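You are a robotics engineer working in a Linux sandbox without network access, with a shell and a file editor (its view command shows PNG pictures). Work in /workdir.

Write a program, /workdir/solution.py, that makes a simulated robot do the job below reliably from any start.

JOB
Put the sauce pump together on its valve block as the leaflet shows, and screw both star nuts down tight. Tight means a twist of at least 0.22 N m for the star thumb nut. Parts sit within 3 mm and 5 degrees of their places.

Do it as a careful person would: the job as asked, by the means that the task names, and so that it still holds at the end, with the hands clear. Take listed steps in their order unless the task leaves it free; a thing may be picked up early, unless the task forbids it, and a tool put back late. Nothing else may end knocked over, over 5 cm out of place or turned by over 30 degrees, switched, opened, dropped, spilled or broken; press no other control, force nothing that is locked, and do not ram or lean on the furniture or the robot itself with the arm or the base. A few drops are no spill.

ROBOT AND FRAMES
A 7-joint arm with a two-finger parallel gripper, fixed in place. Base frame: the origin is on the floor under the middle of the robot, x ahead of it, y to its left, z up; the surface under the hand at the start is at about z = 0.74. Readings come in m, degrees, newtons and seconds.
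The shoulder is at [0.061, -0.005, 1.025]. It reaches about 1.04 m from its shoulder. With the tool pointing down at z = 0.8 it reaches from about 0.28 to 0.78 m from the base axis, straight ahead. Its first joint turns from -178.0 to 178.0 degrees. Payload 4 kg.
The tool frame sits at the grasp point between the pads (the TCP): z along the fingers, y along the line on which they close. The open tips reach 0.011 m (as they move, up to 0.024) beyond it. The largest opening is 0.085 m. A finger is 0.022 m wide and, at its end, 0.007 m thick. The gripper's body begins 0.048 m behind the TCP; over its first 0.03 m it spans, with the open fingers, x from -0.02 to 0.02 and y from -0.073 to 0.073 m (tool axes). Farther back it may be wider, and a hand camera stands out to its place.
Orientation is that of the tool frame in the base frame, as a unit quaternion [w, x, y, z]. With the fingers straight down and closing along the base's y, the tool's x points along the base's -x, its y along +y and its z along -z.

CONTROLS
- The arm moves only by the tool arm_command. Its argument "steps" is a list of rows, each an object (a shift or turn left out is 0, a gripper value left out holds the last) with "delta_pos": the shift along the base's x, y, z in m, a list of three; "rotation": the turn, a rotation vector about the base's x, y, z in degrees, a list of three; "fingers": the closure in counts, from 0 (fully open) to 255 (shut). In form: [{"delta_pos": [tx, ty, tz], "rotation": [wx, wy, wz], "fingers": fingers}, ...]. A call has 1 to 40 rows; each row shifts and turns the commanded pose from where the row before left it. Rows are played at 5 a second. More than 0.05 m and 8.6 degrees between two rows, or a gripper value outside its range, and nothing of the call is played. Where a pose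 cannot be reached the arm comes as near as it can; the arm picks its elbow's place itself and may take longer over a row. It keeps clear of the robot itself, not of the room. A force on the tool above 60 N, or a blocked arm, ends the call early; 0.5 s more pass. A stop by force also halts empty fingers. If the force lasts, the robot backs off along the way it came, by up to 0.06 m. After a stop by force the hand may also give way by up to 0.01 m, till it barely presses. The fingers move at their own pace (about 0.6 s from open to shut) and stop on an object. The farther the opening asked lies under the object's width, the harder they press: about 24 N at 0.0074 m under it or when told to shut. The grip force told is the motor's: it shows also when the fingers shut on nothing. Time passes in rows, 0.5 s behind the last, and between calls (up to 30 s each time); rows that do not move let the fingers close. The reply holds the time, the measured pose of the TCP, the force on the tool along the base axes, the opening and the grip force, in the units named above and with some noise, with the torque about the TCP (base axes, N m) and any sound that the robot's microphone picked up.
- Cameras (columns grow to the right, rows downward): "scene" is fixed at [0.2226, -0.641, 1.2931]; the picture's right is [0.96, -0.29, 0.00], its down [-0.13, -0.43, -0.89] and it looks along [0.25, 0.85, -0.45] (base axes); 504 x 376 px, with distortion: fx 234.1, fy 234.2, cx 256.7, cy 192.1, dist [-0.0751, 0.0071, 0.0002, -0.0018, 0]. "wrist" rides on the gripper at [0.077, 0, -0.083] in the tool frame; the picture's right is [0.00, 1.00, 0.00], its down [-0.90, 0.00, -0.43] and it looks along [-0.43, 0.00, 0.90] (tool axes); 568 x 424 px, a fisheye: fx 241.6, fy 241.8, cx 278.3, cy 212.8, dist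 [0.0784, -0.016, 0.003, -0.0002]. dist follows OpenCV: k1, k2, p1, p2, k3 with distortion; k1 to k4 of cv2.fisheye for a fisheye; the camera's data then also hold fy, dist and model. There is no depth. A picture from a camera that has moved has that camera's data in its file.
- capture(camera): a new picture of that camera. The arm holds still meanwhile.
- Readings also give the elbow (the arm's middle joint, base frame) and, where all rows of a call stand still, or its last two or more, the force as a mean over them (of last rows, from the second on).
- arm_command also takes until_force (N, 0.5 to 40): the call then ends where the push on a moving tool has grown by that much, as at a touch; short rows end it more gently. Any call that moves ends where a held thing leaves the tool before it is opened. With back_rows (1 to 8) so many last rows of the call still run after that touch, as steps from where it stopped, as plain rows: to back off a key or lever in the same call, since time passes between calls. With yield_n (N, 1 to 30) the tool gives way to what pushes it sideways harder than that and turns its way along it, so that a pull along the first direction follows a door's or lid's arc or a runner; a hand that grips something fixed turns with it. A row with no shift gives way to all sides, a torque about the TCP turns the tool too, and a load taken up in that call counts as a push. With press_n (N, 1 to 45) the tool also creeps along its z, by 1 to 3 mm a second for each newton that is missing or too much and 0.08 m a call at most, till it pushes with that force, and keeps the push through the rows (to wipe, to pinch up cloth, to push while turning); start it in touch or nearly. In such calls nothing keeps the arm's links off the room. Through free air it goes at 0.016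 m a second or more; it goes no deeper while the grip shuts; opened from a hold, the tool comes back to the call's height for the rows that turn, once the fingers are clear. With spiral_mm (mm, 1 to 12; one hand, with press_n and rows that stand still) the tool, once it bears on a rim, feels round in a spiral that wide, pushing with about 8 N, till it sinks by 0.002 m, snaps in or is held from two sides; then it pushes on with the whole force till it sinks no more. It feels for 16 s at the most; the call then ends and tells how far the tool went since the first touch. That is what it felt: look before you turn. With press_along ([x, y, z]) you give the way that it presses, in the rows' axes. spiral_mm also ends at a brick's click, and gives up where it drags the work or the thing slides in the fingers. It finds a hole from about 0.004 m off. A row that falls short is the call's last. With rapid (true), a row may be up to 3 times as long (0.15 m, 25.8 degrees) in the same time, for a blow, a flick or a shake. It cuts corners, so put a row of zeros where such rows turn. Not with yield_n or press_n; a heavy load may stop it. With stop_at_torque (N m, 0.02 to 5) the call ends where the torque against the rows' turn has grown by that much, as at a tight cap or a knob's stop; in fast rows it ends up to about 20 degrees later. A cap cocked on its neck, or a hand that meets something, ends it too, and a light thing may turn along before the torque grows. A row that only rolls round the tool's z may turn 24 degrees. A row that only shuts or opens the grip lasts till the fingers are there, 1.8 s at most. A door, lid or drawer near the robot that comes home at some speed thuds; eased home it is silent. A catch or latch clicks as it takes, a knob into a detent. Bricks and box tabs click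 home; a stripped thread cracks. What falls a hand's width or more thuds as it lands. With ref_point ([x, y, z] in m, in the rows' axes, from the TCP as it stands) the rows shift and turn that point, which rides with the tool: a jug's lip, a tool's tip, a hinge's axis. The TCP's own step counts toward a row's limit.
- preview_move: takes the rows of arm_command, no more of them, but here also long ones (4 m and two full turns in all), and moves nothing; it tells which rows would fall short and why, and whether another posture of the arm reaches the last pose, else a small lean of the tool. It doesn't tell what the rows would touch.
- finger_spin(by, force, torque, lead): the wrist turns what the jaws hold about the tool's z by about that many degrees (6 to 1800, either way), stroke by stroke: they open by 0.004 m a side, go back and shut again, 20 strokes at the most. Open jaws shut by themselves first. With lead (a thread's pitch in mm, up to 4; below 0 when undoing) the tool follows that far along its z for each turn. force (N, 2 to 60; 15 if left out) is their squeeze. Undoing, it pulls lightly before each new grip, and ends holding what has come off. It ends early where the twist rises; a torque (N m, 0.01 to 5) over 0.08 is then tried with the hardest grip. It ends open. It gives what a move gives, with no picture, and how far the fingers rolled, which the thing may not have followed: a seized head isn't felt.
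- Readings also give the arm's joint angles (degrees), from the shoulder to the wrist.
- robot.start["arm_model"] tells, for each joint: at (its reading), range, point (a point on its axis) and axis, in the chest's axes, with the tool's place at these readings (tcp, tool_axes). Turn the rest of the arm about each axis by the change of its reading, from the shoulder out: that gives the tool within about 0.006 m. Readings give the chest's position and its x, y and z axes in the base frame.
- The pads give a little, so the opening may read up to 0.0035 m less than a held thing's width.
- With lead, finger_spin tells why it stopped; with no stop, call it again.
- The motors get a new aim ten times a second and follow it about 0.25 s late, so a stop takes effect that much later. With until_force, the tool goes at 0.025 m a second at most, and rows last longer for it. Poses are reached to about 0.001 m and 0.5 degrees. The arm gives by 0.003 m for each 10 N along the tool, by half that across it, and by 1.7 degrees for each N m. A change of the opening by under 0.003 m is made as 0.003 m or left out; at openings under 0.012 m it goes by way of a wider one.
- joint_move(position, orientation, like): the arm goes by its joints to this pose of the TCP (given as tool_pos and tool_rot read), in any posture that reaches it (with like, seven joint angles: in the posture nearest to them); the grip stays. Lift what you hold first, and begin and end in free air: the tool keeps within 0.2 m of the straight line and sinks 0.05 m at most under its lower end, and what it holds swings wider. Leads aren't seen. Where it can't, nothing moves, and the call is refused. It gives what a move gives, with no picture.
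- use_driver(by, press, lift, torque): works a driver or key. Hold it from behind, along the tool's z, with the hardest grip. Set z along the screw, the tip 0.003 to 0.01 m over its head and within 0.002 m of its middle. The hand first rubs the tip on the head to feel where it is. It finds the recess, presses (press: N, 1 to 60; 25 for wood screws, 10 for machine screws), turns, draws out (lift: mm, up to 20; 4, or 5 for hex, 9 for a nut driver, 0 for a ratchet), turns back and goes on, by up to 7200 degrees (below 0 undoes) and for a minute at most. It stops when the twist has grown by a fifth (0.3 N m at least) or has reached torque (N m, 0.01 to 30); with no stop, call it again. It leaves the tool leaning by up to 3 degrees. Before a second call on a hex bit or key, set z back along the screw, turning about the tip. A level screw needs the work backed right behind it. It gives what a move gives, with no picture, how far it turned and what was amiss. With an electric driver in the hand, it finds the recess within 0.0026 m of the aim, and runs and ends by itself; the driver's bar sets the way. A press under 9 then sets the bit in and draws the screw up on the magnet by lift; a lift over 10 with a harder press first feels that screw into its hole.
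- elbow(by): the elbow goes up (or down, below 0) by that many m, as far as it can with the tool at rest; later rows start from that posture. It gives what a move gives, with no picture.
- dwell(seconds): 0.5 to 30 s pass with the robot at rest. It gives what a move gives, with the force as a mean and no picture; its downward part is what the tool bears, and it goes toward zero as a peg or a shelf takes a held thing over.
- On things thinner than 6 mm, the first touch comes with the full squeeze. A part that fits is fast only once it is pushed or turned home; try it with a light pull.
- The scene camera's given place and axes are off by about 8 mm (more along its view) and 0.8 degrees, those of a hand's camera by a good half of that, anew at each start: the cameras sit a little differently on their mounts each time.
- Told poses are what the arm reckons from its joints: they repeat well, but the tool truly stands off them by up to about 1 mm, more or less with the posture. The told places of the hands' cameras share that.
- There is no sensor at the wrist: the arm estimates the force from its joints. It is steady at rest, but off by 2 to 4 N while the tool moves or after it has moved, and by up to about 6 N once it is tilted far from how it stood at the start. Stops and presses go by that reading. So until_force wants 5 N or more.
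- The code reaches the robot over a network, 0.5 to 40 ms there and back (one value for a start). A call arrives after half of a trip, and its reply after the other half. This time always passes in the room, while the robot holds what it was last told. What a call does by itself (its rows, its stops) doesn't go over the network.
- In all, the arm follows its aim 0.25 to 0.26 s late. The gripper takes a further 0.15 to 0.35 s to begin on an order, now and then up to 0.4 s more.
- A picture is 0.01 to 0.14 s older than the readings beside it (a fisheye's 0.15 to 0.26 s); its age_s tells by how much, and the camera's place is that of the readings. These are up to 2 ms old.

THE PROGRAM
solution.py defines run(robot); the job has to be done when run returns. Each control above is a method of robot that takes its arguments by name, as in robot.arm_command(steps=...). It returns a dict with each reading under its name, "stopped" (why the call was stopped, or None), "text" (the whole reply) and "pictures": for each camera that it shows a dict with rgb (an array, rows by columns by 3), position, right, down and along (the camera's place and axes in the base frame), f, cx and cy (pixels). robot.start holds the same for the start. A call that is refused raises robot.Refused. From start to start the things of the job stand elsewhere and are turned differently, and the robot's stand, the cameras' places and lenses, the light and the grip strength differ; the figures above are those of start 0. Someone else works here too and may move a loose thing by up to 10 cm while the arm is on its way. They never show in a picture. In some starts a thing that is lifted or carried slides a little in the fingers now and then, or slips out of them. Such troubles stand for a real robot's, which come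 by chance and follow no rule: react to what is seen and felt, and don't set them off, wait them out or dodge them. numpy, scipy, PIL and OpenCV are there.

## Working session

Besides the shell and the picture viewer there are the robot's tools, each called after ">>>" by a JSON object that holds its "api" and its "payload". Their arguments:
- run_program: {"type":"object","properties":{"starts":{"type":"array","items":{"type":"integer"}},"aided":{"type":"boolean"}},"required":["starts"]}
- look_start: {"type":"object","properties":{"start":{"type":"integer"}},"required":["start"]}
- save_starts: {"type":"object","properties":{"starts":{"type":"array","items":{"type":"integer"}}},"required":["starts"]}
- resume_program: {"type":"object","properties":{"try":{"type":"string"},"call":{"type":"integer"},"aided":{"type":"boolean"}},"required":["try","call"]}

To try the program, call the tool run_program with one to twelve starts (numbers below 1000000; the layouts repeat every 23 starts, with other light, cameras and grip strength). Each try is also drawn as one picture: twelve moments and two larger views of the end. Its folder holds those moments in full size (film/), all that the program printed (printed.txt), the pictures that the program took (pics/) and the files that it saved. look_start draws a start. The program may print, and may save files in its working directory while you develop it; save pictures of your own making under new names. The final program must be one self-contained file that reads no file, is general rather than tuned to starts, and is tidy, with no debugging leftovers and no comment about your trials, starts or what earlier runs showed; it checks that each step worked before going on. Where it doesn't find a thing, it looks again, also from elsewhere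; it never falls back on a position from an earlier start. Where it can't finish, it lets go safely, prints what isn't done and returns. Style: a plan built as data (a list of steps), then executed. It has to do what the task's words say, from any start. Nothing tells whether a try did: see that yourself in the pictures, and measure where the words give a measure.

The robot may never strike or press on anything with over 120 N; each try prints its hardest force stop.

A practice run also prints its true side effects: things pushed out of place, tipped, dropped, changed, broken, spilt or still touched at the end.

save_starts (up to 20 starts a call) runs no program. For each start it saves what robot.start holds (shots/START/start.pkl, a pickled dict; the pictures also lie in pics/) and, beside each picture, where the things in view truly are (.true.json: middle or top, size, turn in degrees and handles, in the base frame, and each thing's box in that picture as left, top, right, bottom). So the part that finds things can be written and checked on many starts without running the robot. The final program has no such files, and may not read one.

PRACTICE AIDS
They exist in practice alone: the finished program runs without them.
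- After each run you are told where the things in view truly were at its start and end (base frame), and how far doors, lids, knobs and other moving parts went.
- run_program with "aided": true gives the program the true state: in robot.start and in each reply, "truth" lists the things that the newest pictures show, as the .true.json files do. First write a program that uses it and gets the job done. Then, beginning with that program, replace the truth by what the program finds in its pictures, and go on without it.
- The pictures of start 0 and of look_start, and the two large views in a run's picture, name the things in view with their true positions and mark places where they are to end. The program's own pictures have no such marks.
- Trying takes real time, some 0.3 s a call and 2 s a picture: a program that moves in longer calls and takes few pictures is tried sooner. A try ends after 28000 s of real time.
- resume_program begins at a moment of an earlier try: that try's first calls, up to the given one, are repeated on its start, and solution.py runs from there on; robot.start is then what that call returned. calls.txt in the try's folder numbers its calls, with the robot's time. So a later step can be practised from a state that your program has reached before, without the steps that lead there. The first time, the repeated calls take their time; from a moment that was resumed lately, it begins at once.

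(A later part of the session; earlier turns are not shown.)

```bash
cd /workdir && cat src/i_job.py
```

```text
# ---------------------------------------------------------------- the work

def note(*words):  # DEV
    if NOW[0]: print('%6.1f' % NOW[0].reply['time_s'], *words)  # DEV
NOW = [None]  # DEV
def mm(v): return (np.asarray(v) * 1000).round(1)  # DEV
def tw(t): return '%.1f %.1f %.1f/%.1f %.1f %.1f |' % (*mm(t[:3]), *np.degrees(t[3:]))  # DEV
def true(kind, pose, R=np.eye(3)):  # DEV
    T = [t for t in getattr(NOW[0], 'truth', None) or [] if t['name'] == kind.name]  # DEV
    if not T: return ''  # DEV
    t = min(T, key=lambda t: np.linalg.norm(t['centre'] - pose.p))  # DEV
    return 'TRUE %.1f %.1f %.1f tilt %s (%.0f)' % (*mm((t['centre'] - pose.p) @ R), t.get('tilt'), angle(pose.axis, Z))  # DEV


class Fitter:
    """Finds, fetches and fits the parts."""

    def __init__(self, robot):
        self.arm = Arm(robot)
        self.scene = self.grasp = None
        self.sweeps, self.failures = 0, []
        NOW[0] = self.arm  # DEV

    def planner(self, part):
        return Planner(self.arm, self.scene, part, self.failures)

    # ---- moving

    def headroom(self):
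        """A function that tells how far the tool, with what it holds, could safely sink from a pose on the way."""
        if not self.scene:
            return lambda pose: pose.p[2] - TABLE - 0.3
        points = np.vstack(hand_points(round(self.arm.opening, 3)))[::2]
        if self.grasp:
            points = np.vstack([points, self.grasp.held.out(self.grasp.kind.shape.specks)])
        relief = self.scene.relief()

        def room(pose):
            placed = pose.out(points)
            return min(relief.gap(placed, 0.025).min() - 0.02, placed[:, 2].min() - TABLE - 0.105)
        return room

    def move(self, poses, opening=None, **options):
        """Runs through the poses and makes sure that a held part is still there; False if stopped early."""
        arrived = self.arm.play(poses, opening, **options)
        if not arrived: note('   stop', 'lag %.1f' % (self.arm.lag() * 1000), (self.arm.stopped or '')[:200], self.arm.reply['ft_force'])  # DEV
        if self.grasp and (self.arm.opening < self.grasp.width - 7 * MM or 'left the tool' in (self.arm.stopped or '')):
            self.lose_part()
        return arrived

    def lose_part(self):
        part, self.grasp = self.grasp.part, None
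        self.scene.forget(part)
        raise Trouble(f'the {part.kind.name} left the fingers')

    def travel(self, goal, opening=None):
        """Goes over everything to the goal and comes to rest there; warily if a part like the held one is astray."""
        arm, headroom = self.arm, self.headroom()
        wary = {'until_force': 12} if self.grasp and self.scene.lacking([self.grasp.kind]) else {}
        if self.move(arm.route(goal, headroom) + [goal] * 2, opening, **wary):
            return
        if 'force' in (arm.stopped or '') or np.linalg.norm(arm.reply['ft_force']) > 20:
            arm.aim = arm.pose
            self.move([arm.aim.shifted(0.02 * Z)])
            raise Trouble('the hand met something on its way')
        start, end = (arm.chain.within_reach(Pose([*pose.p[:2], TABLE + 0.37], pose.R)) for pose in (arm.pose, goal))
        note('   repose', arm.joints, arm.chain.inverse([goal])[0][0].round())  # DEV
        self.move(between(arm.aim, start))
        arm.repose(end)
        if not self.move(arm.route(goal, headroom) + [goal] * 2, **wary):
            arm.aim = arm.pose
            self.failures.append(goal)
            raise Trouble('the arm did not reach its goal')

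    def lower(self, goal, past=0.0):
        """Goes slowly to the goal and so far past it, or to a touch; tells how far above the goal the tool is."""
        arm = self.arm
        target = goal.nudged(arm.trim()).shifted(-past * Z)
        for _ in range(5):
            before = arm.pose.p[2]
            arrived = self.move(between(arm.aim, target, 4 * MM), until_force=6)
            if arrived or min(arm.pose.p[2] - goal.p[2], before - arm.pose.p[2]) < 1.5 * MM:
                break
        return arm.pose.p[2] - goal.p[2]

    def let_go(self, opening):
        """Opens the fingers and lifts them over the part's top."""
        grasp, self.grasp = self.grasp, None
        grasp.part.in_hand = False
        self.scene.map_ground()
        self.arm.grip(opening)
        self.rise((self.arm.pose @ grasp.held).out(grasp.kind.shape.specks)[:, 2].max() + 0.02)

    def rise(self, height):
        """Lifts the hand straight up until the fingertips are at that height."""
        lowest = self.arm.aim.out(hand_points(round(self.arm.opening, 3))[0])[:, 2].min()
        goal = self.arm.aim.shifted(max(height - lowest, 0) * Z)
        poses = [self.arm.chain.within_reach(pose) for pose in between(self.arm.aim, goal, 0.02)]
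        self.move(poses + poses[-1:] * 2)

    # ---- looking

    def look(self, pose, opening=None):
        self.travel(pose, opening)
        return self.arm.picture()

    def vantage(self, pose):
        """The pose, raised and tilted as needed for a look from there."""
        return self.arm.chain.within_reach(pose.shifted(max(-self.headroom()(pose), 0) * Z))

    def look_down(self, place, side):
        """A picture from above the place, with the camera so many degrees round from the far side."""
        chain = self.arm.chain
        out = chain.outward(place)
        over = chain.shoulder + out * np.clip((place - chain.shoulder) @ out, 0.27, 0.85)
        return self.look(self.vantage(Pose([*over[:2], TABLE], pointing_down(heading(out) + side))), Arm.WIDEST)

    def sweep(self):
        """Pictures of the whole table from two arcs round the shoulder, each time from other places."""
        chain, stations, shift = self.arm.chain, [], (0, 1, -1)[self.sweeps % 3]
        self.sweeps += 1
        for arc, (radius, side, lean, pitch) in enumerate([(0.68, 90, 15, 20), (0.38, -90, 0, 30)]):
            for bearing in np.arange(-120, 121, pitch) + shift * pitch / 3:
                out = turn(Z, bearing) @ X
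                R = turn(np.cross(out, Z), lean) @ pointing_down(bearing + side + 35 * shift)
                stations.append((arc, bearing, Pose([*(chain.shoulder + radius * out)[:2], TABLE + 0.3], R)))
        views, last = [self.arm.picture()], (0, -180)
        table = np.float32(self.scene.outline if self.scene else [self.arm.pose.p[:2]])
        while True:
            green = cv2.erode(np.uint8(views[-1].tints['green'] > 0.5), np.ones((5, 5)))
            seen = views[-1].onto(np.argwhere(green[::4, ::4])[:, ::-1] * 4, TABLE)[:, :2]
            table = cv2.convexHull(np.float32(np.vstack([table, seen[np.linalg.norm(seen, axis=1) < 1.1]])))[:, 0]
            due = [station for station in stations
                   if cv2.pointPolygonTest(table, station[2].p[:2].tolist(), True) > -0.06]
            if not due:
                return views
            last = min(due, key=lambda station: (station[0] != last[0], abs(station[1] - last[1])))
            stations.remove(last)
            views.append(self.look(last[2], Arm.WIDEST))

    def survey(self):
        """Finds everything that is not on the block afresh, and takes a closer look at what is doubtful."""
        views = self.sweep()
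        if self.scene:
            self.scene.parts = [part for part in self.scene.parts if self.scene.over_block(part.pose.p)]
            self.scene.find_fixtures(views)
        else:
            self.scene = Scene(views, self.arm.mount)
            block = self.scene.block.pose
            out = heading(self.arm.chain.outward(block.p))
            close = [self.look(Pose(block.out(np.array([x, 0, 0.19])), pointing_down(out + side)))
                     for x, side in ((-0.03, -120), (0.03, -40), (-0.03, 40), (0.03, 120))]
            note('before', tw(self.arm.mount.error.twist_from(Pose())), mm(block.p), heading(block.R[:, 0]))  # DEV
            self.scene.calibrate(views + close)
            views += close
            note('after ', tw(self.arm.mount.error.twist_from(Pose())), mm(self.scene.block.pose.p), heading(self.scene.block.pose.R[:, 0]))  # DEV
        self.scene.complete(views)
        if self.scene.lacking():
            self.scene.complete(self.sweep())
        note('survey', ' '.join('%s %.2f' % (p.kind.name.split()[-1], p.score) for p in self.scene.loose()))  # DEV
        for part in self.scene.loose():
            if part.score < 0.5 and part in self.scene.parts:
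                self.look_round(part.pose.p)

    def look_round(self, place):
        """Looks at a place from three sides and brings the list of the parts there up to date."""
        scene, first = self.scene, math.copysign(100, -self.arm.joints[6])
        views = [self.look_down(place, side) for side in (first, 0, -first)]
        for part in scene.loose(near=place):
            found = scene.shows(part, views)
            if found and found.score < 0.45:
                scene.forget(part)
            elif found and found.score > part.score:
                part.pose, part.score, part.views = found.pose, found.score, found.views
        scene.complete(views, place)
        note('round', mm(place), ' '.join('%s %.2f tilt %.0f' % (p.kind.name.split()[-1], p.score, angle(p.pose.axis, Z)) for p in scene.loose(near=place)), 'lacking', scene.lacking())  # DEV

    def watch(self, part, view):
        """Updates the part from a new view; Trouble if it or a neighbour is no longer where it was."""
        for other in self.scene.loose(near=part.pose.p, within=0.15):
            found = self.scene.shows(other, [view], 0.6)
            if found and (other is part or found.score < 0.4): note('   watch', other.kind.name, other is part, '%.2f (%.2f)' % (found.score, other.score), tw(found.pose.twist_from(other.pose)), true(other.kind, found.pose))  # DEV
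            if found and found.score < (0.5 if other is part else 0.25) * other.score:
                self.scene.forget(other)
                raise Trouble(f'the {other.kind.name} is no longer where it was', other.pose.p)
            if found and other is part:
                part.pose, part.views = found.pose, found.views

    # ---- fetching

    def choose(self, kind, seat):
        """The best grasp of any loose part of the kind; failing that, of a part that is in the way of one."""
        parts, grasps = sorted(self.scene.loose([kind]), key=lambda part: not part.standing), []
        parts = [part for part in parts if self.scene.over_block(part.pose.p)] or parts      # these may cover a seat
        for part in parts:
            if part.standing or not grasps:
                grasps += filter(None, [self.planner(part).grasp(seat)])
        for part in parts if not grasps else ():
            neighbours = [other for other in self.scene.loose(near=part.pose.p, within=0.07) if other is not part]
            for other in sorted(neighbours, key=lambda other: np.linalg.norm(other.skin - part.pose.p, axis=1).min()):
                grasps = grasps or list(filter(None, [self.planner(other).grasp(None)]))
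        if not grasps:
            stuck = next((part for part in parts if self.shove(part)), parts[0] if parts else None)
            for part in parts:
                self.scene.forget(part)
            raise Trouble(f'no {kind.name} lay so that the hand could take it', stuck and stuck.pose.p)
        return min(grasps, key=lambda grasp: grasp.cost)

    def shove(self, part):
        """Moves a part out of a tight place with the shut fingers; tells whether it found a way to."""
        arm, shove = self.arm, self.planner(part).shove()
        if not shove:
            return False
        start = shove.start
        note('shove', part.kind.name, mm(start.p), mm(shove.slide), shove.on_top, 'slant %.0f' % angle(start.axis, -Z))  # DEV
        self.failures.append(start)
        self.watch(part, self.look(start.shifted((part.skin[:, 2].max() + 0.06 - start.p[2]) * Z), 0))
        if self.lower(start, 6 * MM if shove.on_top else 0) < 3 * MM:
            rows = between(arm.aim, arm.aim.shifted(shove.slide), 4 * MM)
            if shove.on_top:
                self.move([arm.aim] * 2 + rows, press_n=6, press_along=[0, 0, -1])
                arm.aim = arm.pose
            else:
                self.move(rows, until_force=9)
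                self.move([arm.aim.shifted(-5 * MM * unit(shove.slide))])
            part.pose = part.pose.shifted(arm.aim.p - start.p)
        self.rise(TABLE + 0.11)
        return True

    def close_in(self, grasp, seat):
        """Brings the hand just above the part while watching it; gives the grasp as planned from there."""
        arm, part = self.arm, grasp.part
        stand = self.vantage(grasp.tool.shifted(-0.1 * grasp.tool.axis))
        for _ in range(5):
            note('grasp', part.kind.name, mm(part.pose.p), 'tilt %.0f cost %.1f slant %.0f grip %d open %.0f' % (angle(part.pose.axis, Z), grasp.cost, angle(grasp.tool.axis, -Z), part.kind.grips.index(grasp.grip), grasp.opening * 1000))  # DEV
            self.watch(part, self.look(stand, grasp.opening))
            grasp = self.planner(part).grasp(seat)
            if not grasp:
                raise Trouble(f'there is no room to take the {part.kind.name}', part.pose.p)
            lowest = grasp.tool.out(hand_points(round(grasp.opening, 3))[0])[:, 2].min()
            stand = grasp.tool.shifted(max(part.skin[:, 2].max() + 0.012 - lowest, 0.03) * Z)
            if np.linalg.norm(stand.p - arm.aim.p) < 8 * MM and np.linalg.norm(stand.twist_from(arm.aim)[3:]) < 0.3:
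                self.move(between(arm.aim, stand), grasp.opening)
                return grasp
        raise Trouble(f'the {part.kind.name} did not stay in place', part.pose.p)

    def take(self, grasp):
        """Comes down round the part, closes on it, sees how it sits between the pads and lifts it."""
        arm, kind, part = self.arm, grasp.kind, grasp.part
        self.failures.append(grasp.tool)
        if self.lower(grasp.tool, grasp.grip.sink * MM) > 2.8 * MM:
            raise Trouble(f'the fingers met something on the way to the {kind.name}', part.pose.p)
        arm.grip(grasp.width - kind.squeeze * MM)
        note('   closed %.1f' % (arm.opening * 1000), arm.squeeze, 'off', tw(arm.pose.twist_from(grasp.tool)))  # DEV
        if not -7 * MM < arm.opening - grasp.width < 5.5 * MM:
            self.scene.forget(part)
            raise Trouble(f'the fingers did not close on the {kind.name}', part.pose.p)
        view = arm.picture()
        seen = grasp.at(view.tool @ grasp.held.shifted(view.tool.into(grasp.tool.p) * [1, 0, 1]))
        prior = latitude((1, 0.5, 0.25), (kind.roll, 0.5, 5 if kind is NUT else 0.5), view.tool.R)
        fit([seen], [prior], [view], (2, 1.5, 1, 1), [self.scene.block])
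        note('   taken %.2f' % agreement(seen, [view])[0][0], tw((view.tool.inverse() @ seen.pose).twist_from(grasp.held)), true(kind, seen.pose, view.tool.R))  # DEV
        grasp.held, part.in_hand, self.grasp = view.tool.inverse() @ seen.pose, True, grasp
        lifted = arm.aim.shifted(0.03 * Z)
        self.move(between(arm.aim, lifted, 0.01) + [lifted] * 2)
        self.check_hold(arm.picture())
        self.failures.pop()

    def check_hold(self, view):
        """Follows the part if it has slid or turned between the pads; tells whether it has by much."""
        grasp, tool, others = self.grasp, view.tool, [self.scene.block] + self.scene.built
        start, down = tool @ grasp.held, unit(tool.R[2] * [-1, 0, -1])
        falling = tool.R @ np.stack([np.cross(Y, down), Y, down], 1)
        found = []
        for tilts, sideways, leeway in (((0,), (0,), 0.3), (range(-48, 49, 4), range(-12, 13, 2), 3)):
            steps = np.array([(x, 0, z) for x in sideways for z in range(-8, 21)]) * MM
            tries = []
            for tilt in (0,) if grasp.kind is BALL else tilts:
                pose = tool @ Pose(0.015 * Z, turn(Y, tilt)) @ Pose(-0.015 * Z) @ grasp.held
                odds = abs(tilt) / 160 + np.abs(steps) @ [10, 0, 8]
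                scores = agreement(grasp.at(pose), [view], others, steps @ falling.T)[0] - odds
                tries.append((scores.max(), odds[scores.argmax()], pose.shifted(falling @ steps[scores.argmax()])))
            _, odds, pose = max(tries, key=lambda entry: entry[0])
            seen, prior = grasp.at(pose), latitude((leeway / 3, 0.1, 1), (grasp.kind.roll, leeway, 0.3), falling)
            fit([seen], [prior], [view], (2, 1.5, 1, 1), others)
            self.scene.judge(seen, [view], others)
            found.append((seen.score - min(odds, 0.1) - 0.04 * leeway, seen))
        note('   hold', *['%.2f %s' % (t.score, tw((tool.inverse() @ t.pose).twist_from(grasp.held))) for _, t in found], 'AB'[int(found[1][0] > found[0][0])], true(grasp.kind, start, tool.R))  # DEV
        seen = max(found, key=lambda entry: entry[0])[1]
        held = tool.inverse() @ seen.pose
        in_view = agreement(grasp.at(start), [view], others)[1] > 150
        if not grasp.kind.squeeze and in_view and (seen.score < 0.3 or held.p[2] > tip_depth(grasp.width) + 2 * MM):
            self.lose_part()
        if seen.score < 0.3:
            return False
        grasp.held = Pose(held.p, FLIP) if grasp.kind is BALL else held
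        return np.abs(seen.pose.out(grasp.kind.shape.specks) - start.out(grasp.kind.shape.specks)).max() > 3 * MM

    # ---- putting down and putting in

    def set_aside(self):
        """Sets the held part down on a bare place, upright if the hand can."""
        grasp, part = self.grasp, self.grasp.part
        for _ in range(3):
            placing = self.planner(part).riddance(grasp)
            if not placing.goal:
                raise Trouble(f'there is no place to set the {part.kind.name} down')
            note('aside', part.kind.name, mm(placing.goal.p), 'tilt %.0f drop %.1f' % (angle(placing.goal.axis, Z), placing.drop * 1000))  # DEV
            if not self.check_hold(self.look(placing.goal.shifted((0.035 + placing.drop) * Z) @ grasp.held.inverse())):
                break
        tool = placing.goal @ grasp.held.inverse()
        self.move(between(self.arm.aim, tool.shifted((0.015 + placing.drop) * Z)))
        left = self.lower(tool, 3 * MM)
        note('   down', tw(self.arm.pose.twist_from(tool)))  # DEV
        part.pose, part.views = placing.goal, ()
        self.let_go(grasp.opening)
        if abs(placing.goal.axis[2]) < 0.99 or left > 4 * MM:
            self.scene.forget(part)
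            self.look_round(part.pose.p)

    def locate_seat(self, x, goal, view):
        """The goal, corrected by where this view shows the block or the cylinder that a piston goes into."""
        scene, held = self.scene, self.grasp.at(view.tool @ self.grasp.held)
        block, others = Thing(BLOCK, scene.block.pose), [held] + scene.things[1:]
        fit([block], [latitude((0.5, 0.5, 0.5), (0.1, 0.1, 0.1))], [view], (1.5, 1, 1), others)
        note('   block', tw(block.pose.twist_from(scene.block.pose)), '%.2f %.0f' % (agreement(block, [view], others)[0][0], agreement(block, [view], others)[1]))  # DEV
        seen = block.pose @ scene.block.pose.inverse() @ goal
        if held.kind is PISTON:
            cylinder = Thing(CYLINDER, scene.seated(CYLINDER, x).pose)
            fit([cylinder], [latitude((0.4, 0.4, 0.2), (0.1, 0.1, 0.1))], [view], (1.5, 1, 1), [held, block])
            note('   mate', mm(cylinder.pose.p - goal.p))  # DEV
            seen.p[:2] = cylinder.pose.out(0.035 * Z)[:2]
        return Pose(seen.p, turn(Z, math.degrees(seen.twist_from(goal)[5])) @ goal.R)

    def push_home(self, tool):
        """Lowers the held part till the tool is at that pose, feeling round if it catches; False if it stays high."""
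        arm, kind = self.arm, self.grasp.kind
        self.move(between(arm.aim, tool.shifted((kind.lead_in + 15) * MM * Z)))
        for height in (9, 3) if kind.lead_in else ():
            self.move(between(arm.aim, tool.nudged(arm.trim()).shifted((kind.lead_in + height) * MM * Z), 3 * MM))
        left = self.lower(tool, kind.press * MM)
        note('   left', tw(arm.pose.twist_from(tool)), arm.reply['ft_force'], arm.reply['wrist_torque'])  # DEV
        for _ in range(2):
            if left > 2.5 * MM and kind.lead_in and kind is not NUT:
                self.move([arm.aim] * 2, press_n=8, press_along=[0, 0, -1], spiral_mm=3)
                note('   spiral', tw(arm.pose.twist_from(tool)), arm.stopped)  # DEV
                arm.aim = arm.pose
                left = self.lower(Pose([*arm.aim.p[:2], tool.p[2]], arm.aim.R), kind.press * MM)
                note('   left %.1f' % (left * 1000))  # DEV
        return left < (2.5 if kind.lead_in else 5) * MM

    def put_in(self, x):
        """Takes the held part to its seat; False if it is held too badly for that or won't go in."""
        grasp, kind, part = self.grasp, self.grasp.kind, self.grasp.part
        seat = self.scene.seat(kind, x)
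        for _ in range(4):
            placing = self.planner(part).seating(grasp, seat)
            if not placing.goal:
                return False
            over = (placing.drop + (kind.lead_in + 15) * MM) * Z
            aside = -0.08 * self.arm.chain.outward(seat.p) if kind is YOKE else 0
            note('seat', kind.name, 'cost %.1f drop %.1f' % (placing.cost, placing.drop * 1000))  # DEV
            view = self.look(placing.goal.shifted(over + aside) @ grasp.held.inverse())
            if self.check_hold(view):
                continue
            tool = self.locate_seat(x, placing.goal, view).shifted(placing.drop * Z) @ grasp.held.inverse()
            if self.push_home(tool):
                part.pose, part.views, part.seat = placing.goal, (), x
                return True
            self.failures.append(tool)
            self.move(between(self.arm.aim, self.arm.aim.shifted(0.012 * Z)))
        return False

    def tamp(self, ring, opening):
        """Tips a ring that lies askew into its bore, by bringing the fingertips down to the block's top."""
        tool = Pose([*ring.pose.p[:2], TABLE + BLOCK_TOP * MM + tip_depth(opening)],
                    pointing_down(heading(self.arm.aim.R[:, 0])))
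        self.move(between(self.arm.aim, tool.shifted(0.02 * Z), 0.02), opening)
        self.lower(tool)
        note('   tamped', mm(self.arm.pose.p - tool.p))  # DEV
        self.rise(ring.pose.p[2] + 0.03)
        self.arm.grip(0.05)

    def confirm(self, part):
        """Checks by a picture, if need be from other sides too, that the part sits in its place; gives it as seen."""
        seen = self.scene.sighting(part, [self.arm.picture()])
        for opening in (32 * MM, 26 * MM, 35 * MM) if part.kind is RING else ():
            if 0.15 < seen.score < RING_FLAT:
                self.tamp(part, opening)
                seen = self.scene.sighting(part, [self.arm.picture()])
        for side in (-80, 80):
            if seen.score < part.kind.sure:
                seen = self.scene.sighting(part, [self.look_down(part.pose.p, side)])
        if seen.score < part.kind.sure:
            self.scene.forget(part)
            raise Trouble(f'the {part.kind.name} is not in its place', part.pose.p)
        return seen

    def fit_part(self, kind, x):
        """Brings one part of the kind to its seat, x mm along the block."""
        scene = self.scene
        for _ in range(7):
            if scene.seated(kind, x):
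                return
            if not self.grasp:
                grasp = self.choose(kind, scene.seat(kind, x))
                self.take(self.close_in(grasp, scene.seat(kind, x) if grasp.kind is kind else None))
            part = self.grasp.part
            if part.kind is not kind or not self.put_in(x):
                self.set_aside()
            elif kind is NUT:
                self.spin(part, 720)
            else:
                self.let_go(self.grasp.release)
                seen = self.confirm(part)
                if kind is CYLINDER:
                    part.pose = Pose([*seen.pose.out(0.035 * Z)[:2], part.pose.p[2]], part.pose.R)
        raise Trouble(f'the {kind.name} would not go into its place')

    # ---- screwing

    def straddle(self, nut):
        """Brings the open fingers round a nut on its stud."""
        arm, grip = self.arm, NUT.grips[0]
        if np.linalg.norm((arm.aim.p - nut.pose.p)[:2]) > 4 * MM or not 0.04 < arm.opening < 0.06:
            self.rise(nut.pose.p[2] + 0.025)
            side = heading(arm.chain.outward(nut.pose.p)) - 60
            self.travel(Pose(nut.pose.p + 0.055 * Z, pointing_down(side)), 0.048)
        reach = tip_depth(grip.width * MM) + (grip.point[2] - grip.depth) * MM
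        if self.lower(Pose(nut.pose.p + reach * Z, pointing_down(heading(arm.aim.R[:, 0])))) > 4 * MM:
            raise Trouble('the fingers did not get round the nut')

    def pull(self, nut):
        """Pulls lightly on a nut that turns idly: it then takes the thread, or comes off to be put on again."""
        arm, grip = self.arm, NUT.grips[0]
        self.straddle(nut)
        arm.grip((grip.width - NUT.squeeze) * MM)
        held = Pose(arm.pose.into(nut.pose.p), FLIP @ turn(Z, 30 if arm.opening < 0.031 else 0))
        if self.move(between(arm.aim, arm.aim.shifted(0.03 * Z), 3 * MM), until_force=9):
            self.grasp, nut.seat, nut.in_hand = Grasp(nut, grip, arm.pose, held, 0, 0.048), None, True
            self.scene.map_ground()
        else:
            arm.grip(0.048)
            self.leave(nut)

    def leave(self, nut):
        """Lifts the open fingers off the nut, and sees that it is on its stud and how high."""
        self.rise(nut.pose.p[2] + 0.03)
        height = self.confirm(nut).pose.p[2]
        if height > nut.pose.p[2] + 3 * MM:
            nut.pose.p[2] = height
        self.scene.map_ground()

    def spin(self, nut, degrees, force=15):
        """Turns the nut on by that much or till it is tight, then sees that it is there; tells whether it is tight."""
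        arm, tight = self.arm, False
        while degrees > 10 and not tight:
            if not self.grasp:
                self.straddle(nut)
            self.grasp, nut.in_hand = None, False
            arm.call('finger_spin', by=min(degrees, 1800), force=force, torque=TIGHT, lead=PITCH)
            arm.aim, rolled, tight = arm.pose, arm.reply['fingers rolled'], 'torque asked' in (arm.stopped or '')
            degrees -= max(rolled, 100)
            nut.pose.p[2] = max(nut.pose.p[2] - rolled / 360 * PITCH * MM, TABLE + NUT_DOWN * MM)
            note('   spin', rolled, arm.stopped, mm(arm.pose.p - nut.pose.p - 0.0198 * Z), arm.joints[6], 'open %.0f' % (arm.opening * 1000))  # DEV
        self.leave(nut)
        return tight

    def gap_under(self, x):
        """How many mm the nut on that stud still is above the yoke; it is put on first if it is not there."""
        self.fit_part(NUT, x)
        return (self.scene.seated(NUT, x).pose.p[2] - TABLE) / MM - NUT_DOWN

    def run_down(self, x):
        """Screws the nut on till it almost bears: tightened alone, it would tip the yoke."""
        for _ in range(3):
            gap = self.gap_under(x)
            if gap < 1.4 or self.spin(self.scene.seated(NUT, x), 360 * (gap - 0.7) / PITCH):
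                return
        raise Trouble('the nut did not go down its stud')

    def tighten(self, x):
        """Twists the nut on that stud tight."""
        self.run_down(x)
        if not self.spin(self.scene.seated(NUT, x), 1500, 40):
            self.pull(self.scene.seated(NUT, x))
            raise Trouble('the nut did not get tight')
        if self.gap_under(x) > 3:
            raise Trouble('the nut is tight, but not down on the yoke')

    # ---- after a trouble, and at the end

    def recover(self, place):
        """Empties the hand, lifts it clear, and finds again what has gone from its place."""
        arm, scene = self.arm, self.scene
        if not scene:
            return
        place = arm.pose.p if place is None else place
        if self.grasp:
            self.set_aside()
        arm.grip(min(arm.opening + 0.012, Arm.WIDEST))
        self.rise(TABLE + 0.11)
        self.look_round(place)
        if scene.lacking() and 0.03 < np.linalg.norm((place - scene.block.pose.p)[:2]) < 0.3:
            self.look_round(scene.block.pose.p)
        if scene.lacking():
            self.survey()

    def stand_clear(self):
        """Sets down whatever is held, and lifts the hand clear of everything."""
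        if self.grasp:
            self.set_aside()
        self.rise(TABLE + 0.25)


@dataclass
class Step:
    what: str
    action: callable
    arguments: tuple = ()


SURVEY = Step('find the block and the parts', Fitter.survey)
STAND_CLEAR = Step('take the hand clear', Fitter.stand_clear)
PLAN = [
    SURVEY,
    *(Step(f'fit the {kind.name} at {x} mm along the block', Fitter.fit_part, (kind, x))
      for kind in LEAFLET_ORDER for x in kind.places),
    *(Step(f'screw down the nut at {x} mm', Fitter.run_down, (x,)) for x in STUDS[::-1]),
    *(Step(f'tighten the nut at {x} mm', Fitter.tighten, (x,)) for x in STUDS * 2),
    STAND_CLEAR,
]


def carry_out(fitter, step, attempts=8):
    """Does the step, trying again after troubles; tells whether it is done."""
    place = None
    for attempt in range(attempts):
        try:
            if attempt:
                fitter.recover(place)
            step.action(fitter, *step.arguments)
            return True
        except Trouble as trouble:
            print(f'{step.what}: {trouble}')
            place = trouble.place
    return False


def run(robot):
    fitter = Fitter(robot)
    for number, step in enumerate(PLAN):
        if not carry_out(fitter, step):
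            print('Not done:', '; '.join(left.what for left in PLAN[number:] if left is not STAND_CLEAR))
            carry_out(fitter, STAND_CLEAR, 2)
            return
    print('The pump is put together and both nuts are tight.')
```

```bash
cd /workdir && cat src/e_fit.py && cat src/h_grasp.py
```

```text
# ---------------------------------------------------------------- fitting shapes to pictures

@dataclass(eq=False)
class Thing:
    kind: Kind
    pose: Pose
    score: float = 0.0
    views: tuple = ()
    seat: float = None       # mm along the block, once it is built in
    in_hand: bool = False
    form: Squashed = None

    @property
    def shape(self):
        return self.form or self.kind.shape

    @property
    def skin(self):
        return self.pose.out(self.shape.skin)

    @property
    def standing(self):
        return self.kind is BALL or abs(self.pose.axis[2]) > 0.9

    def hides(self, point, eye):
        return self.shape.hides(self.pose.into(point[None]), self.pose.into(eye))[0]


def visible_edges(thing, view, others=()):
    """The thing's edge points that this view shows: places, pixels, image normals and lengths in pixels."""
    eye = view.pose.p
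    own, tangents = thing.shape.outline(thing.pose.into(eye))
    points = thing.pose.out(own)
    pixels = view.project(points)
    keep = np.flatnonzero(view.frames(pixels))
    keep = keep[~thing.shape.hides(own[keep], thing.pose.into(eye))]
    doubtful = view.sample(view.clear, pixels[keep]) < 0.99
    if doubtful.any():
        keep = np.delete(keep, np.flatnonzero(doubtful)[view.behind_hand(points[keep[doubtful]])])
    sight = unit(thing.pose.p - eye)
    for other in others:
        aside = np.linalg.norm(np.cross(other.pose.p - eye, sight))
        if other is not thing and len(keep) and aside < other.shape.reach + thing.shape.reach:
            keep = keep[~other.shape.hides(other.pose.into(points[keep]), other.pose.into(eye))]
    along = view.project(points[keep] + 1e-4 * tangents[keep] @ thing.pose.R.T) - pixels[keep]
    lengths = np.linalg.norm(along, axis=1) * 1e4 * thing.shape.step
    return points[keep], pixels[keep], unit(along)[:, ::-1] * [1, -1], lengths


def find_edges(view, pixels, normals, reach):
    """For each edge point, the offset along its normal to the best step in the picture, and that step's size."""
    offsets = np.arange(-round(2 * reach) - 2, round(2 * reach) + 3) / 2
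    line = pixels[:, None] + offsets[:, None] * normals[:, None]
    side = (normals[:, ::-1] * [1, -1])[:, None]
    profile = sum(view.sample(view.smooth, line + k * side) for k in (-1, 0, 1)) / 3
    step = np.sqrt(((profile[:, 2:] - profile[:, :-2])**2).mean(2))
    left, middle, right = step[:, :-2], step[:, 1:-1], step[:, 2:]
    offsets = offsets[2:-2]
    merit = np.where((middle >= left) & (middle > right), middle, 0) * np.exp(-0.7 * (offsets / reach)**2)
    rows, best = np.arange(len(pixels)), merit.argmax(1)
    left, middle, right = left[rows, best], middle[rows, best], right[rows, best]
    fraction = np.clip((left - right) / np.minimum(left - 2 * middle + right, -1e-6) / 2, -0.5, 0.5)
    return offsets[best] + fraction / 2, np.where(merit[rows, best] > 0, middle, 0)


def nearest_views(views, point, count, others=()):
    """The views that show the point largest, hidden neither by the hand nor by the other things."""
    showing = [view for view in views if view.sample(view.clear, view.project(point[None]))[0] > 0.5
               and not any(other.hides(point, view.pose.p) for other in others)]
    return sorted(showing, key=lambda view: -view.scale(point))[:count]


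def agreement(thing, views, others=(), shifts=np.zeros((1, 3))):
    """How well the pictures' edges follow the thing's outline (-1 to 1) for each shift, and how much was seen."""
    total, weight = np.zeros(len(shifts)), 10.0
    for view in views:
        points, pixels, normals, lengths = visible_edges(thing, view, others)
        if len(points):
            moved = pixels + np.tensordot(shifts, view.slopes(points), 1)
            field = view.sample(view.field(view.scale(thing.pose.p)), moved)
            total += (field * doubled(normals)).sum(2) @ lengths
            weight += lengths.sum()
    return total / weight, weight


def latitude(shift, degrees, frame=np.eye(3)):
    """The information matrix of a pose known to so many mm and degrees along the frame's axes."""
    axes = np.kron(np.eye(2), frame)
    return axes @ np.diag(np.r_[np.multiply(shift, MM), np.radians(degrees)]**-2.0) @ axes.T


FLAT = latitude((30, 30, 0.05), (0.02, 0.02, 20))
LOOSE = latitude((15, 15, 3), (6, 6, 20))


def fit(things, priors, views, reaches, others=(), mount=None):
    """Moves the things (and the camera's mount, if given) until their outlines lie on the pictures' edges."""
    starts = [thing.pose for thing in things]
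    size = 6 + 6 * len(things)
    for reach in reaches:
        matrix, vector = np.zeros((size, size)), np.zeros(size)
        known = [(latitude((4, 4, 8), (0.5, 0.5, 0.5)), mount.error.twist_from(Pose())) if mount
                 else (1e14 * np.eye(6), np.zeros(6))]
        known += [(prior, thing.pose.twist_from(start)) for prior, thing, start in zip(priors, things, starts)]
        for k, (prior, away) in enumerate(known):
            matrix[6 * k:6 * k + 6, 6 * k:6 * k + 6] += prior
            vector[6 * k:6 * k + 6] -= prior @ away
        for (k, thing), view in itertools.product(enumerate(things, 1), views):
            points, pixels, normals, lengths = visible_edges(thing, view, others)
            if len(points) < 6:
                continue
            span = np.clip(reach * np.median(view.scale(points)), 1.5, 12)
            offsets, steps = find_edges(view, pixels, normals, span)
            weights = 4 * ramp(steps, 0, 10)**2 * ramp(lengths, 0, 3) / (1 + (offsets / (0.3 * span))**2)
            slope = (view.slopes(points) * normals).sum(2).T
            rows = np.hstack([-slope @ view.told.R, -np.cross(points - view.pose.p, slope) @ view.told.R,
                              slope, np.cross(points - thing.pose.p, slope)])
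            where = np.r_[0:6, 6 * k:6 * k + 6]
            matrix[np.ix_(where, where)] += rows.T @ (rows * weights[:, None])
            vector[where] += rows.T @ (weights * offsets)
        change = np.linalg.solve(matrix, vector).reshape(-1, 6)
        if mount:
            mount.error = mount.error.nudged(change[0])
        for thing, twist in zip(things, change[1:]):
            thing.pose = thing.pose.nudged(twist)


def slide(thing, views, others, span):
    """Moves a long thing along its length to where it fits best, which its long edges don't tell."""
    poses = [thing.pose.shifted(step * MM * thing.pose.R[:, 0]) for step in range(-span, span + 1, 2)]
    thing.pose = max(poses, key=lambda pose: agreement(Thing(thing.kind, pose), views, others)[0][0])


class Grid:
    """Square cells over a stretch of the table's plane."""

    def __init__(self, low, high, cell):
        self.low, self.cell = np.array(low[:2]), cell
        self.shape = tuple(np.ceil((np.array(high[:2]) - self.low) / cell).astype(int)[::-1] + 1)

    def points(self, height):
        rows, columns = np.indices(self.shape)
        return np.dstack([self.low[0] + columns * self.cell, self.low[1] + rows * self.cell,
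                          np.full(self.shape, TABLE + height)])

    def cells(self, points):
        index = np.rint((points[..., :2] - self.low) / self.cell).astype(int)
        return np.clip(index[..., 1], 0, self.shape[0] - 1), np.clip(index[..., 0], 0, self.shape[1] - 1)

    def peaks(self, values, apart, least):
        """Places of the local maxima, highest first."""
        size = 2 * round(apart / self.cell) + 1
        tops = (values >= cv2.dilate(values, np.ones((size, size)))) & (values > least)
        return self.points(0)[tops][np.argsort(-values[tops])]


def match_from_above(kind, views, grid, allowed):
    """The likeliest place of a big upright thing, from its level edges laid over top views of the table."""
    points, tangents = kind.shape.outline(9 * Z)
    keep = (np.abs(tangents[:, 2]) < 0.01) & ~kind.shape.hides(points, 9 * Z)
    points, tangents = points[keep], tangents[keep]
    levels = np.round(points[:, 2] / 0.012).astype(int)
    padded = Grid(grid.low, grid.low + grid.cell * (np.array(grid.shape[::-1]) + 40), grid.cell)
    size = [fft.next_fast_len(n) for n in padded.shape]
    spectra = {}
    for level in set(levels):
        plane = grid.points(points[levels == level, 2].mean())
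        total, weight = 0, 0.03
        for view in views:
            pixels = view.project(plane)
            share = cv2.erode(view.sample(view.clear, pixels), None) * view.scale(plane)**3
            total = total + share[..., None] * edge_field(view.sample(blur(view.smooth, 0.8), pixels), 6.0)
            weight = weight + share
        field = blur((total / weight[..., None]).astype(np.float32), 0.7)
        spectra[level] = fft.fft2(field[..., 0] + 1j * field[..., 1], size)
    found = []
    for yaw in np.arange(0, kind.repeat, 3):
        cells = np.rint(points @ turn(Z, yaw).T / grid.cell).astype(int)
        turned = -doubled(tangents @ turn(Z, yaw).T) @ [1, 1j]
        product = 0
        for level, spectrum in spectra.items():
            stamp = np.zeros(size, np.complex64)
            np.add.at(stamp, (cells[levels == level, 1], cells[levels == level, 0]), turned[levels == level])
            product = product + spectrum * fft.fft2(stamp).conj()
        score = fft.ifft2(product).real[:grid.shape[0], :grid.shape[1]] * allowed / len(points)
        best = np.unravel_index(score.argmax(), score.shape)
        place = grid.low + grid.cell * np.array(best[::-1])
        found.append(Thing(kind, Pose([*place, TABLE], turn(Z, yaw)), score[best]))
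    return max(found, key=lambda thing: thing.score)


def match_apart(kinds, views, grid, allowed):
    """The likeliest places of several big things, no two of which can stand in one place."""
    found = {kind: match_from_above(kind, views, grid, allowed) for kind in kinds}
    for pair in itertools.combinations(kinds, 2):
        a, b = (found[kind].pose.p for kind in pair)
        if np.linalg.norm(a - b) < 0.13:
            elsewhere = allowed & (np.linalg.norm(grid.points(0) - (a + b) / 2, axis=2) > 0.15)
            second = max((match_from_above(kind, views, grid, elsewhere) for kind in pair),
                         key=lambda thing: thing.score - found[thing.kind].score)
            found[second.kind] = second
    return list(found.values())


# ---------------------------------------------------------------- choosing grasps

FLIP = np.diag([1.0, -1.0, -1.0])


@dataclass
class Grasp:
    """A part as the hand takes it: the tool's pose, and the part's pose in the tool's frame."""
    part: Thing
    grip: Grip
    tool: Pose
    held: Pose
    cost: float
    opening: float = 0.0

    @property
    def kind(self):
        return self.part.kind

    @property
    def width(self):
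        return self.grip.width * MM

    @property
    def release(self):
        """The opening at which the fingers are clear of the part."""
        return (self.width if self.kind.squeeze else 2 * self.kind.shape.reach) + 10 * MM

    def at(self, pose):
        """The part at that pose, shaped as it is between the fingers."""
        shape = self.kind.shape
        return Thing(self.kind, pose, form=None if self.kind.squeeze else Squashed(shape, self.width / shape.reach / 2))


@dataclass
class Placing:
    """Where a held part is to rest, and how far above that it has to be let go."""
    cost: float = math.inf
    goal: Pose = None
    drop: float = 0.0


@dataclass
class Shove:
    """Where the shut fingers start and how they slide: from behind a part, or bearing on its top."""
    start: Pose
    slide: np.ndarray
    on_top: bool


def crowding(tool, opening, relief):
    """0 where the hand has ample room, more as it gets tight, and infinite where it would touch."""
    tips, body = (tool.out(points) for points in hand_points(round(opening, 3)))
    for cost, margin in ((0, 6 * MM), (1.5, 4 * MM), (4, 2 * MM)):
        if relief.gap(tips, margin).min() > 0.8 * MM and relief.gap(body, 2 * margin).min() > 2 * margin:
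            return cost
    return math.inf


def candidates(part):
    """Every grasp of the part that comes from above, whether there is room for it or not."""
    kind, axis = part.kind, Z if part.kind is BALL else part.pose.axis
    frame = part.pose.R
    if not kind.repeat:
        level = unit(np.cross(Z, axis)) if abs(axis[2]) < 0.999 else unit(np.cross(axis, X))
        frame = np.stack([np.cross(level, axis), level, axis], 1)
    leans = [turn(Y, lean) for lean in range(-56, 57, 8)]
    for grip in kind.grips:
        point = part.pose.p + frame @ grip.point * MM
        for spin, roll, aside in itertools.product(grip.spins, grip.rolls, {grip.aside, -grip.aside}):
            spun, rolled = frame @ turn(Z, spin), turn(X, roll)
            closing = axis * math.cos(math.radians(spin)) if grip.endwise else spun @ Y
            down = -axis * np.sign(axis[2]) if abs(axis[2]) > 0.85 else unit(closing * closing[2] - Z)
            for lean in leans if abs(closing[2]) < 0.65 else ():
                square = np.stack([np.cross(closing, down), closing, down], 1) @ lean
                slant = angle(square @ rolled @ Z, -Z)
                if slant > 58:
                    continue
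                offset = np.array([aside, 0, grip.depth]) * MM - tip_depth(grip.width * MM) * Z
                taken = Pose(part.pose.p, frame if kind.repeat else spun)
                held = Pose(point + square @ offset, square).inverse() @ taken
                if kind is BALL or (kind.reversible and held.axis[2] > 0):
                    held.R = FLIP if kind is BALL else held.R @ FLIP
                tool = Pose(point + square @ rolled @ offset, square @ rolled)
                yield Grasp(part, grip, tool, held, grip.cost + abs(roll) / 2 + (slant / 14)**1.5)


class Planner:
    """Weighs grasps and placings by the room round the hand and the ease of the arm's posture."""

    def __init__(self, arm, scene, part, failures=()):
        self.arm, self.scene, self.part, self.failures = arm, scene, part, failures
        self.slack = float(part.in_hand)      # limits are less strict once the part is held
        self.wrist = arm.chain.inverse([arm.aim])[0][0, 6]
        self.crowded, self.relief = scene.relief(), scene.relief(without=part)

    def strain(self, tools, rise):
        """How awkward each pose is for the arm, which has to rise straight up from it."""
        chain = self.arm.chain
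        q, room = chain.inverse(tools)
        room = np.minimum(room, chain.inverse([tool.shifted(rise * Z) for tool in tools])[1])
        joints = chain.forward(q)[2]
        forearm = joints[:, 3] + np.linspace(0, 1, 6)[:, None, None] * (joints[:, 5] - joints[:, 3])
        free = (room > 6) & (self.relief.gap(forearm, 0.05).min(0) > 0.05)
        costs = 4 * ramp(room, 30, 6)**2 + np.abs(q[:, 6] - self.wrist) / 150
        for failure in self.failures:
            costs += [3 * (np.linalg.norm(tool.p - failure.p) < 0.02 and abs(tool.R[:, 1] @ failure.R[:, 1]) > 0.9
                           and tool.axis @ failure.axis > 0.98) for tool in tools]
        return np.where(free, costs, math.inf)

    def obscured(self, tool, points, screen):
        """The share of the points that a screen standing with the block would hide from the hand's camera."""
        block = self.scene.block.pose
        return screen.hides(block.into(points), block.into(tool.out(self.arm.mount.told.p))).mean()

    def placing(self, grasp, goals, drop, rise, opening):
        """The best of the goals for a part held like this."""
        tools, best = [goal @ grasp.held.inverse() for goal in goals], Placing()
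        tips = hand_points(round(grasp.width, 3))[0]
        costs = self.strain(tools, rise) if tools else []
        for k in np.argsort(costs):
            if costs[k] >= best.cost:
                break
            above = max(1 * MM - self.relief.gap(tools[k].out(tips), 6 * MM).min(), 0)
            if above <= drop + (0.5 + 2.5 * self.slack) * MM:
                tool = tools[k].shifted(above * Z)
                body = goals[k].out(grasp.kind.shape.core)
                body = np.vstack([body, body + (above + 0.02) * Z])
                cost = (costs[k] + 2 * max(above - drop, 0) / MM
                        + max(crowding(tool, gape, self.relief) for gape in (grasp.width, opening))
                        + 6 * self.obscured(tool.shifted(0.02 * Z), body, ROUND_STUDS))
                if cost < best.cost:
                    best = Placing(cost, goals[k], above)
        return best

    def seating(self, grasp, seat):
        kind = grasp.kind
        if seat is None or angle(grasp.held.axis, -Z) > kind.lean * (1 + 0.15 * self.slack):
            return Placing()
        if kind is NUT and np.linalg.norm(grasp.held.p[:2]) > 3 * MM:      # it has to turn about the tool's axis
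            return Placing()
        goals = [seat @ Pose(R=turn(Z, spin)) for spin in range(0, 360, 180 if kind is YOKE else 15)]
        return self.placing(grasp, goals, kind.drop * MM, (kind.drop + kind.lead_in + 15) * MM, grasp.release)

    def room_over(self, height):
        """A map of how far each place is from the table's edge and from anything taller than that."""
        places = self.scene.plan.points(height)
        bare = self.scene.on_table(places, 0.03) & (self.relief.gap(places, 2 * MM) > 0)
        return cv2.distanceTransform(np.uint8(bare), cv2.DIST_L2, 5) * self.scene.plan.cell

    @cached_property
    def spots(self):
        """Some bare places on the table within easy reach."""
        places, room = self.scene.plan.points(0), self.room_over(MM)
        reach = np.linalg.norm((places - self.arm.chain.shoulder)[..., :2], axis=2)
        merit = np.minimum(room, 0.09) - 0.03 * np.linalg.norm(places - self.scene.block.pose.p, axis=2)
        return self.scene.plan.peaks(np.where((room > 0.035) & (abs(reach - 0.48) < 0.15), merit, -1), 0.04, -0.5)[:4]

    def can_be_stood_up(self, lying):
        """Whether the hand could later take a part that lies like this at a slant."""
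        down, level = -unit(lying.axis + 0.9 * Z), np.cross(Z, lying.axis)
        tool = Pose(lying.p - 0.035 * down, np.stack([np.cross(level, down), level, down], 1))
        return self.strain([tool], 0.045)[0] < 4 and crowding(tool, 0.05, self.relief) == 0

    def rests(self, rotations):
        """Poses in which the part, turned in those ways, would touch the table at a bare place."""
        goals = []
        for R in rotations:
            specks = self.part.shape.specks @ R.T
            goals += [Pose(p, R) for p in self.spots - Z * specks[:, 2].min()
                      if self.relief.gap(p + specks, 12 * MM).min() > -MM]
        return goals

    def staging(self, grasp, upright, drop):
        """The best way to set the part down on the table, upright or on its side."""
        back = -grasp.held.R[2]
        up = Z if upright else unit(back * [1, 1, 0])
        can_lie = grasp.grip.lays and grasp.kind in (CYLINDER, PISTON, NUT)
        if angle(up, back) > 58.5 + 5 * self.slack or not (upright or can_lie):
            return Placing()
        goals = self.rests([turn(Z, yaw) @ swing(up, Z) for yaw in range(0, 360, 30)])
        handy = [goal for goal in goals if upright or self.can_be_stood_up(goal)]
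        placing = self.placing(grasp, handy, drop, 0.04, grasp.opening)
        if not (placing.goal or upright):
            placing = self.placing(grasp, goals, drop, 0.04, grasp.opening)
            placing.cost += 30
        return placing

    def riddance(self, grasp):
        """A way to set the part down: upright, else on its side, else just as it hangs in the fingers."""
        for upright, drop in ((True, 1.5 * MM), (True, 6 * MM), (False, 6 * MM)):
            placing = self.staging(grasp, upright, drop)
            if placing.goal:
                return placing
        ways = [FLIP @ grasp.held.R]
        if grasp.kind is YOKE and grasp.grip.endwise:      # let go at a slant, it settles on its face
            ways = [turn(X, math.copysign(roll, -grasp.held.R[2, 1])) for roll in (45, 135)]
        goals = self.rests([turn(Z, yaw) @ R for yaw in range(0, 360, 30) for R in ways])
        return self.placing(grasp, goals, 0.025, 0.04, grasp.release)

    def room_to_take(self, grasp):
        """How tight it is for the fingers to come down round the part and close; sets the opening for that."""
        best, swept = math.inf, crowding(grasp.tool, grasp.width, self.relief)
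        for extra in (0, 8, 16, 26):
            opening = min(grasp.release + extra * MM, Arm.WIDEST)
            if swept < best:
                swept = max(swept, crowding(grasp.tool, opening, self.relief))
                cost = max(swept, crowding(grasp.tool, opening, self.crowded))
                if cost < best:
                    best, grasp.opening = cost, opening
        return best

    def grasp(self, seat):
        """The best grasp: one that takes the part to its seat, or else to a better place on the table."""
        grasps, best, least = list(candidates(self.part)), None, math.inf
        costs = np.array([grasp.cost for grasp in grasps]) + self.strain([grasp.tool for grasp in grasps], 0.045)
        onward = {}
        for k in np.argsort(costs):
            grasp = grasps[k]
            if costs[k] >= least:
                break
            key = (id(grasp.grip), *np.round(grasp.held.p / MM), *np.round(grasp.held.axis * 50))
            if costs[k] + onward.get(key, 0) >= least:
                continue
            grasp.cost = costs[k] + self.room_to_take(grasp)
            if grasp.cost < least:
                grasp.cost += 4 * self.obscured(grasp.tool, self.part.pose.out(self.part.shape.core), ROUND_BLOCK)
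            if grasp.cost < least and key not in onward:
                onward[key] = min(self.seating(grasp, seat).cost, 100)      # at worst, it is moved just as it lies
                for upright, drop, extra in ((True, 1.5 * MM, 12), (False, 4 * MM, 30)):
                    if onward[key] > extra:
                        onward[key] = min(onward[key], extra + self.staging(grasp, upright, drop).cost)
            grasp.cost += onward.get(key, 0)
            if grasp.cost < least:
                best, least = grasp, grasp.cost
        return best

    def touches(self, way):
        """Where the shut fingertips could start to move the part that way, and whether they then bear on its top."""
        middle, skin = self.part.pose.p, self.part.skin
        behind, low = middle + way * (((skin - middle) @ way).min() - 0.02), skin[:, 2].min()
        for lift in (0.15, 0.45):
            yield np.r_[behind[:2], low + 1.5 * MM + lift * (middle[2] - low)], False
        if self.part.kind.flat:
            top = skin[np.linalg.norm((skin - middle)[:, :2], axis=1) < 0.013, 2].max()
            yield np.r_[middle[:2], top + 2 * MM], True

    def shove(self):
        """The best way to push or draw the part to where it has more room, if there is one."""
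        middle, specks = self.part.pose.p, self.part.pose.out(self.part.shape.specks)
        room, best, least = self.room_over(specks[:, 2].min() - TABLE + 2 * MM), None, math.inf
        for bearing in range(0, 360, 10):
            way = turn(Z, bearing) @ X
            slides = np.arange(0.02, 0.11, 0.01)[:, None] * way
            slides = slides[np.cumprod(self.relief.gap(specks + slides[:, None], -4 * MM).min(1) > -2 * MM) > 0]
            merits = np.minimum(room[self.scene.plan.cells(middle + slides)], 0.08) - 0.1 * slides @ way
            if not len(slides) or merits.max() < room[self.scene.plan.cells(middle)]:
                continue
            leans = [(way, 0), *itertools.product((way, np.cross(Z, way)), (-15, 15, -30, 30))]
            for (tip, on_top), side, (axis, lean) in itertools.product(self.touches(way), range(0, 360, 90), leans):
                cost = abs(lean) / 15 - 200 * merits.max()
                if cost >= least:
                    continue
                R = turn(axis, lean) @ pointing_down(bearing + side)
                start = Pose(tip - np.r_[tip_depth(0) * R[:2, 2], (hand_points(0)[0] @ R[2]).min()], R)
                slide = slides[merits.argmax()] + (0 if on_top else 0.01) * way
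                path = [start.shifted(share * slide) for share in (0, 0.5, 1)]
                cost += max(crowding(tool, 0, self.relief) for tool in path) + crowding(start, 0, self.crowded)
                if cost < least:
                    cost += self.strain(path, 0.045).max()
                if cost < least:
                    best, least = Shove(start, slide, on_top), cost
        return best
```

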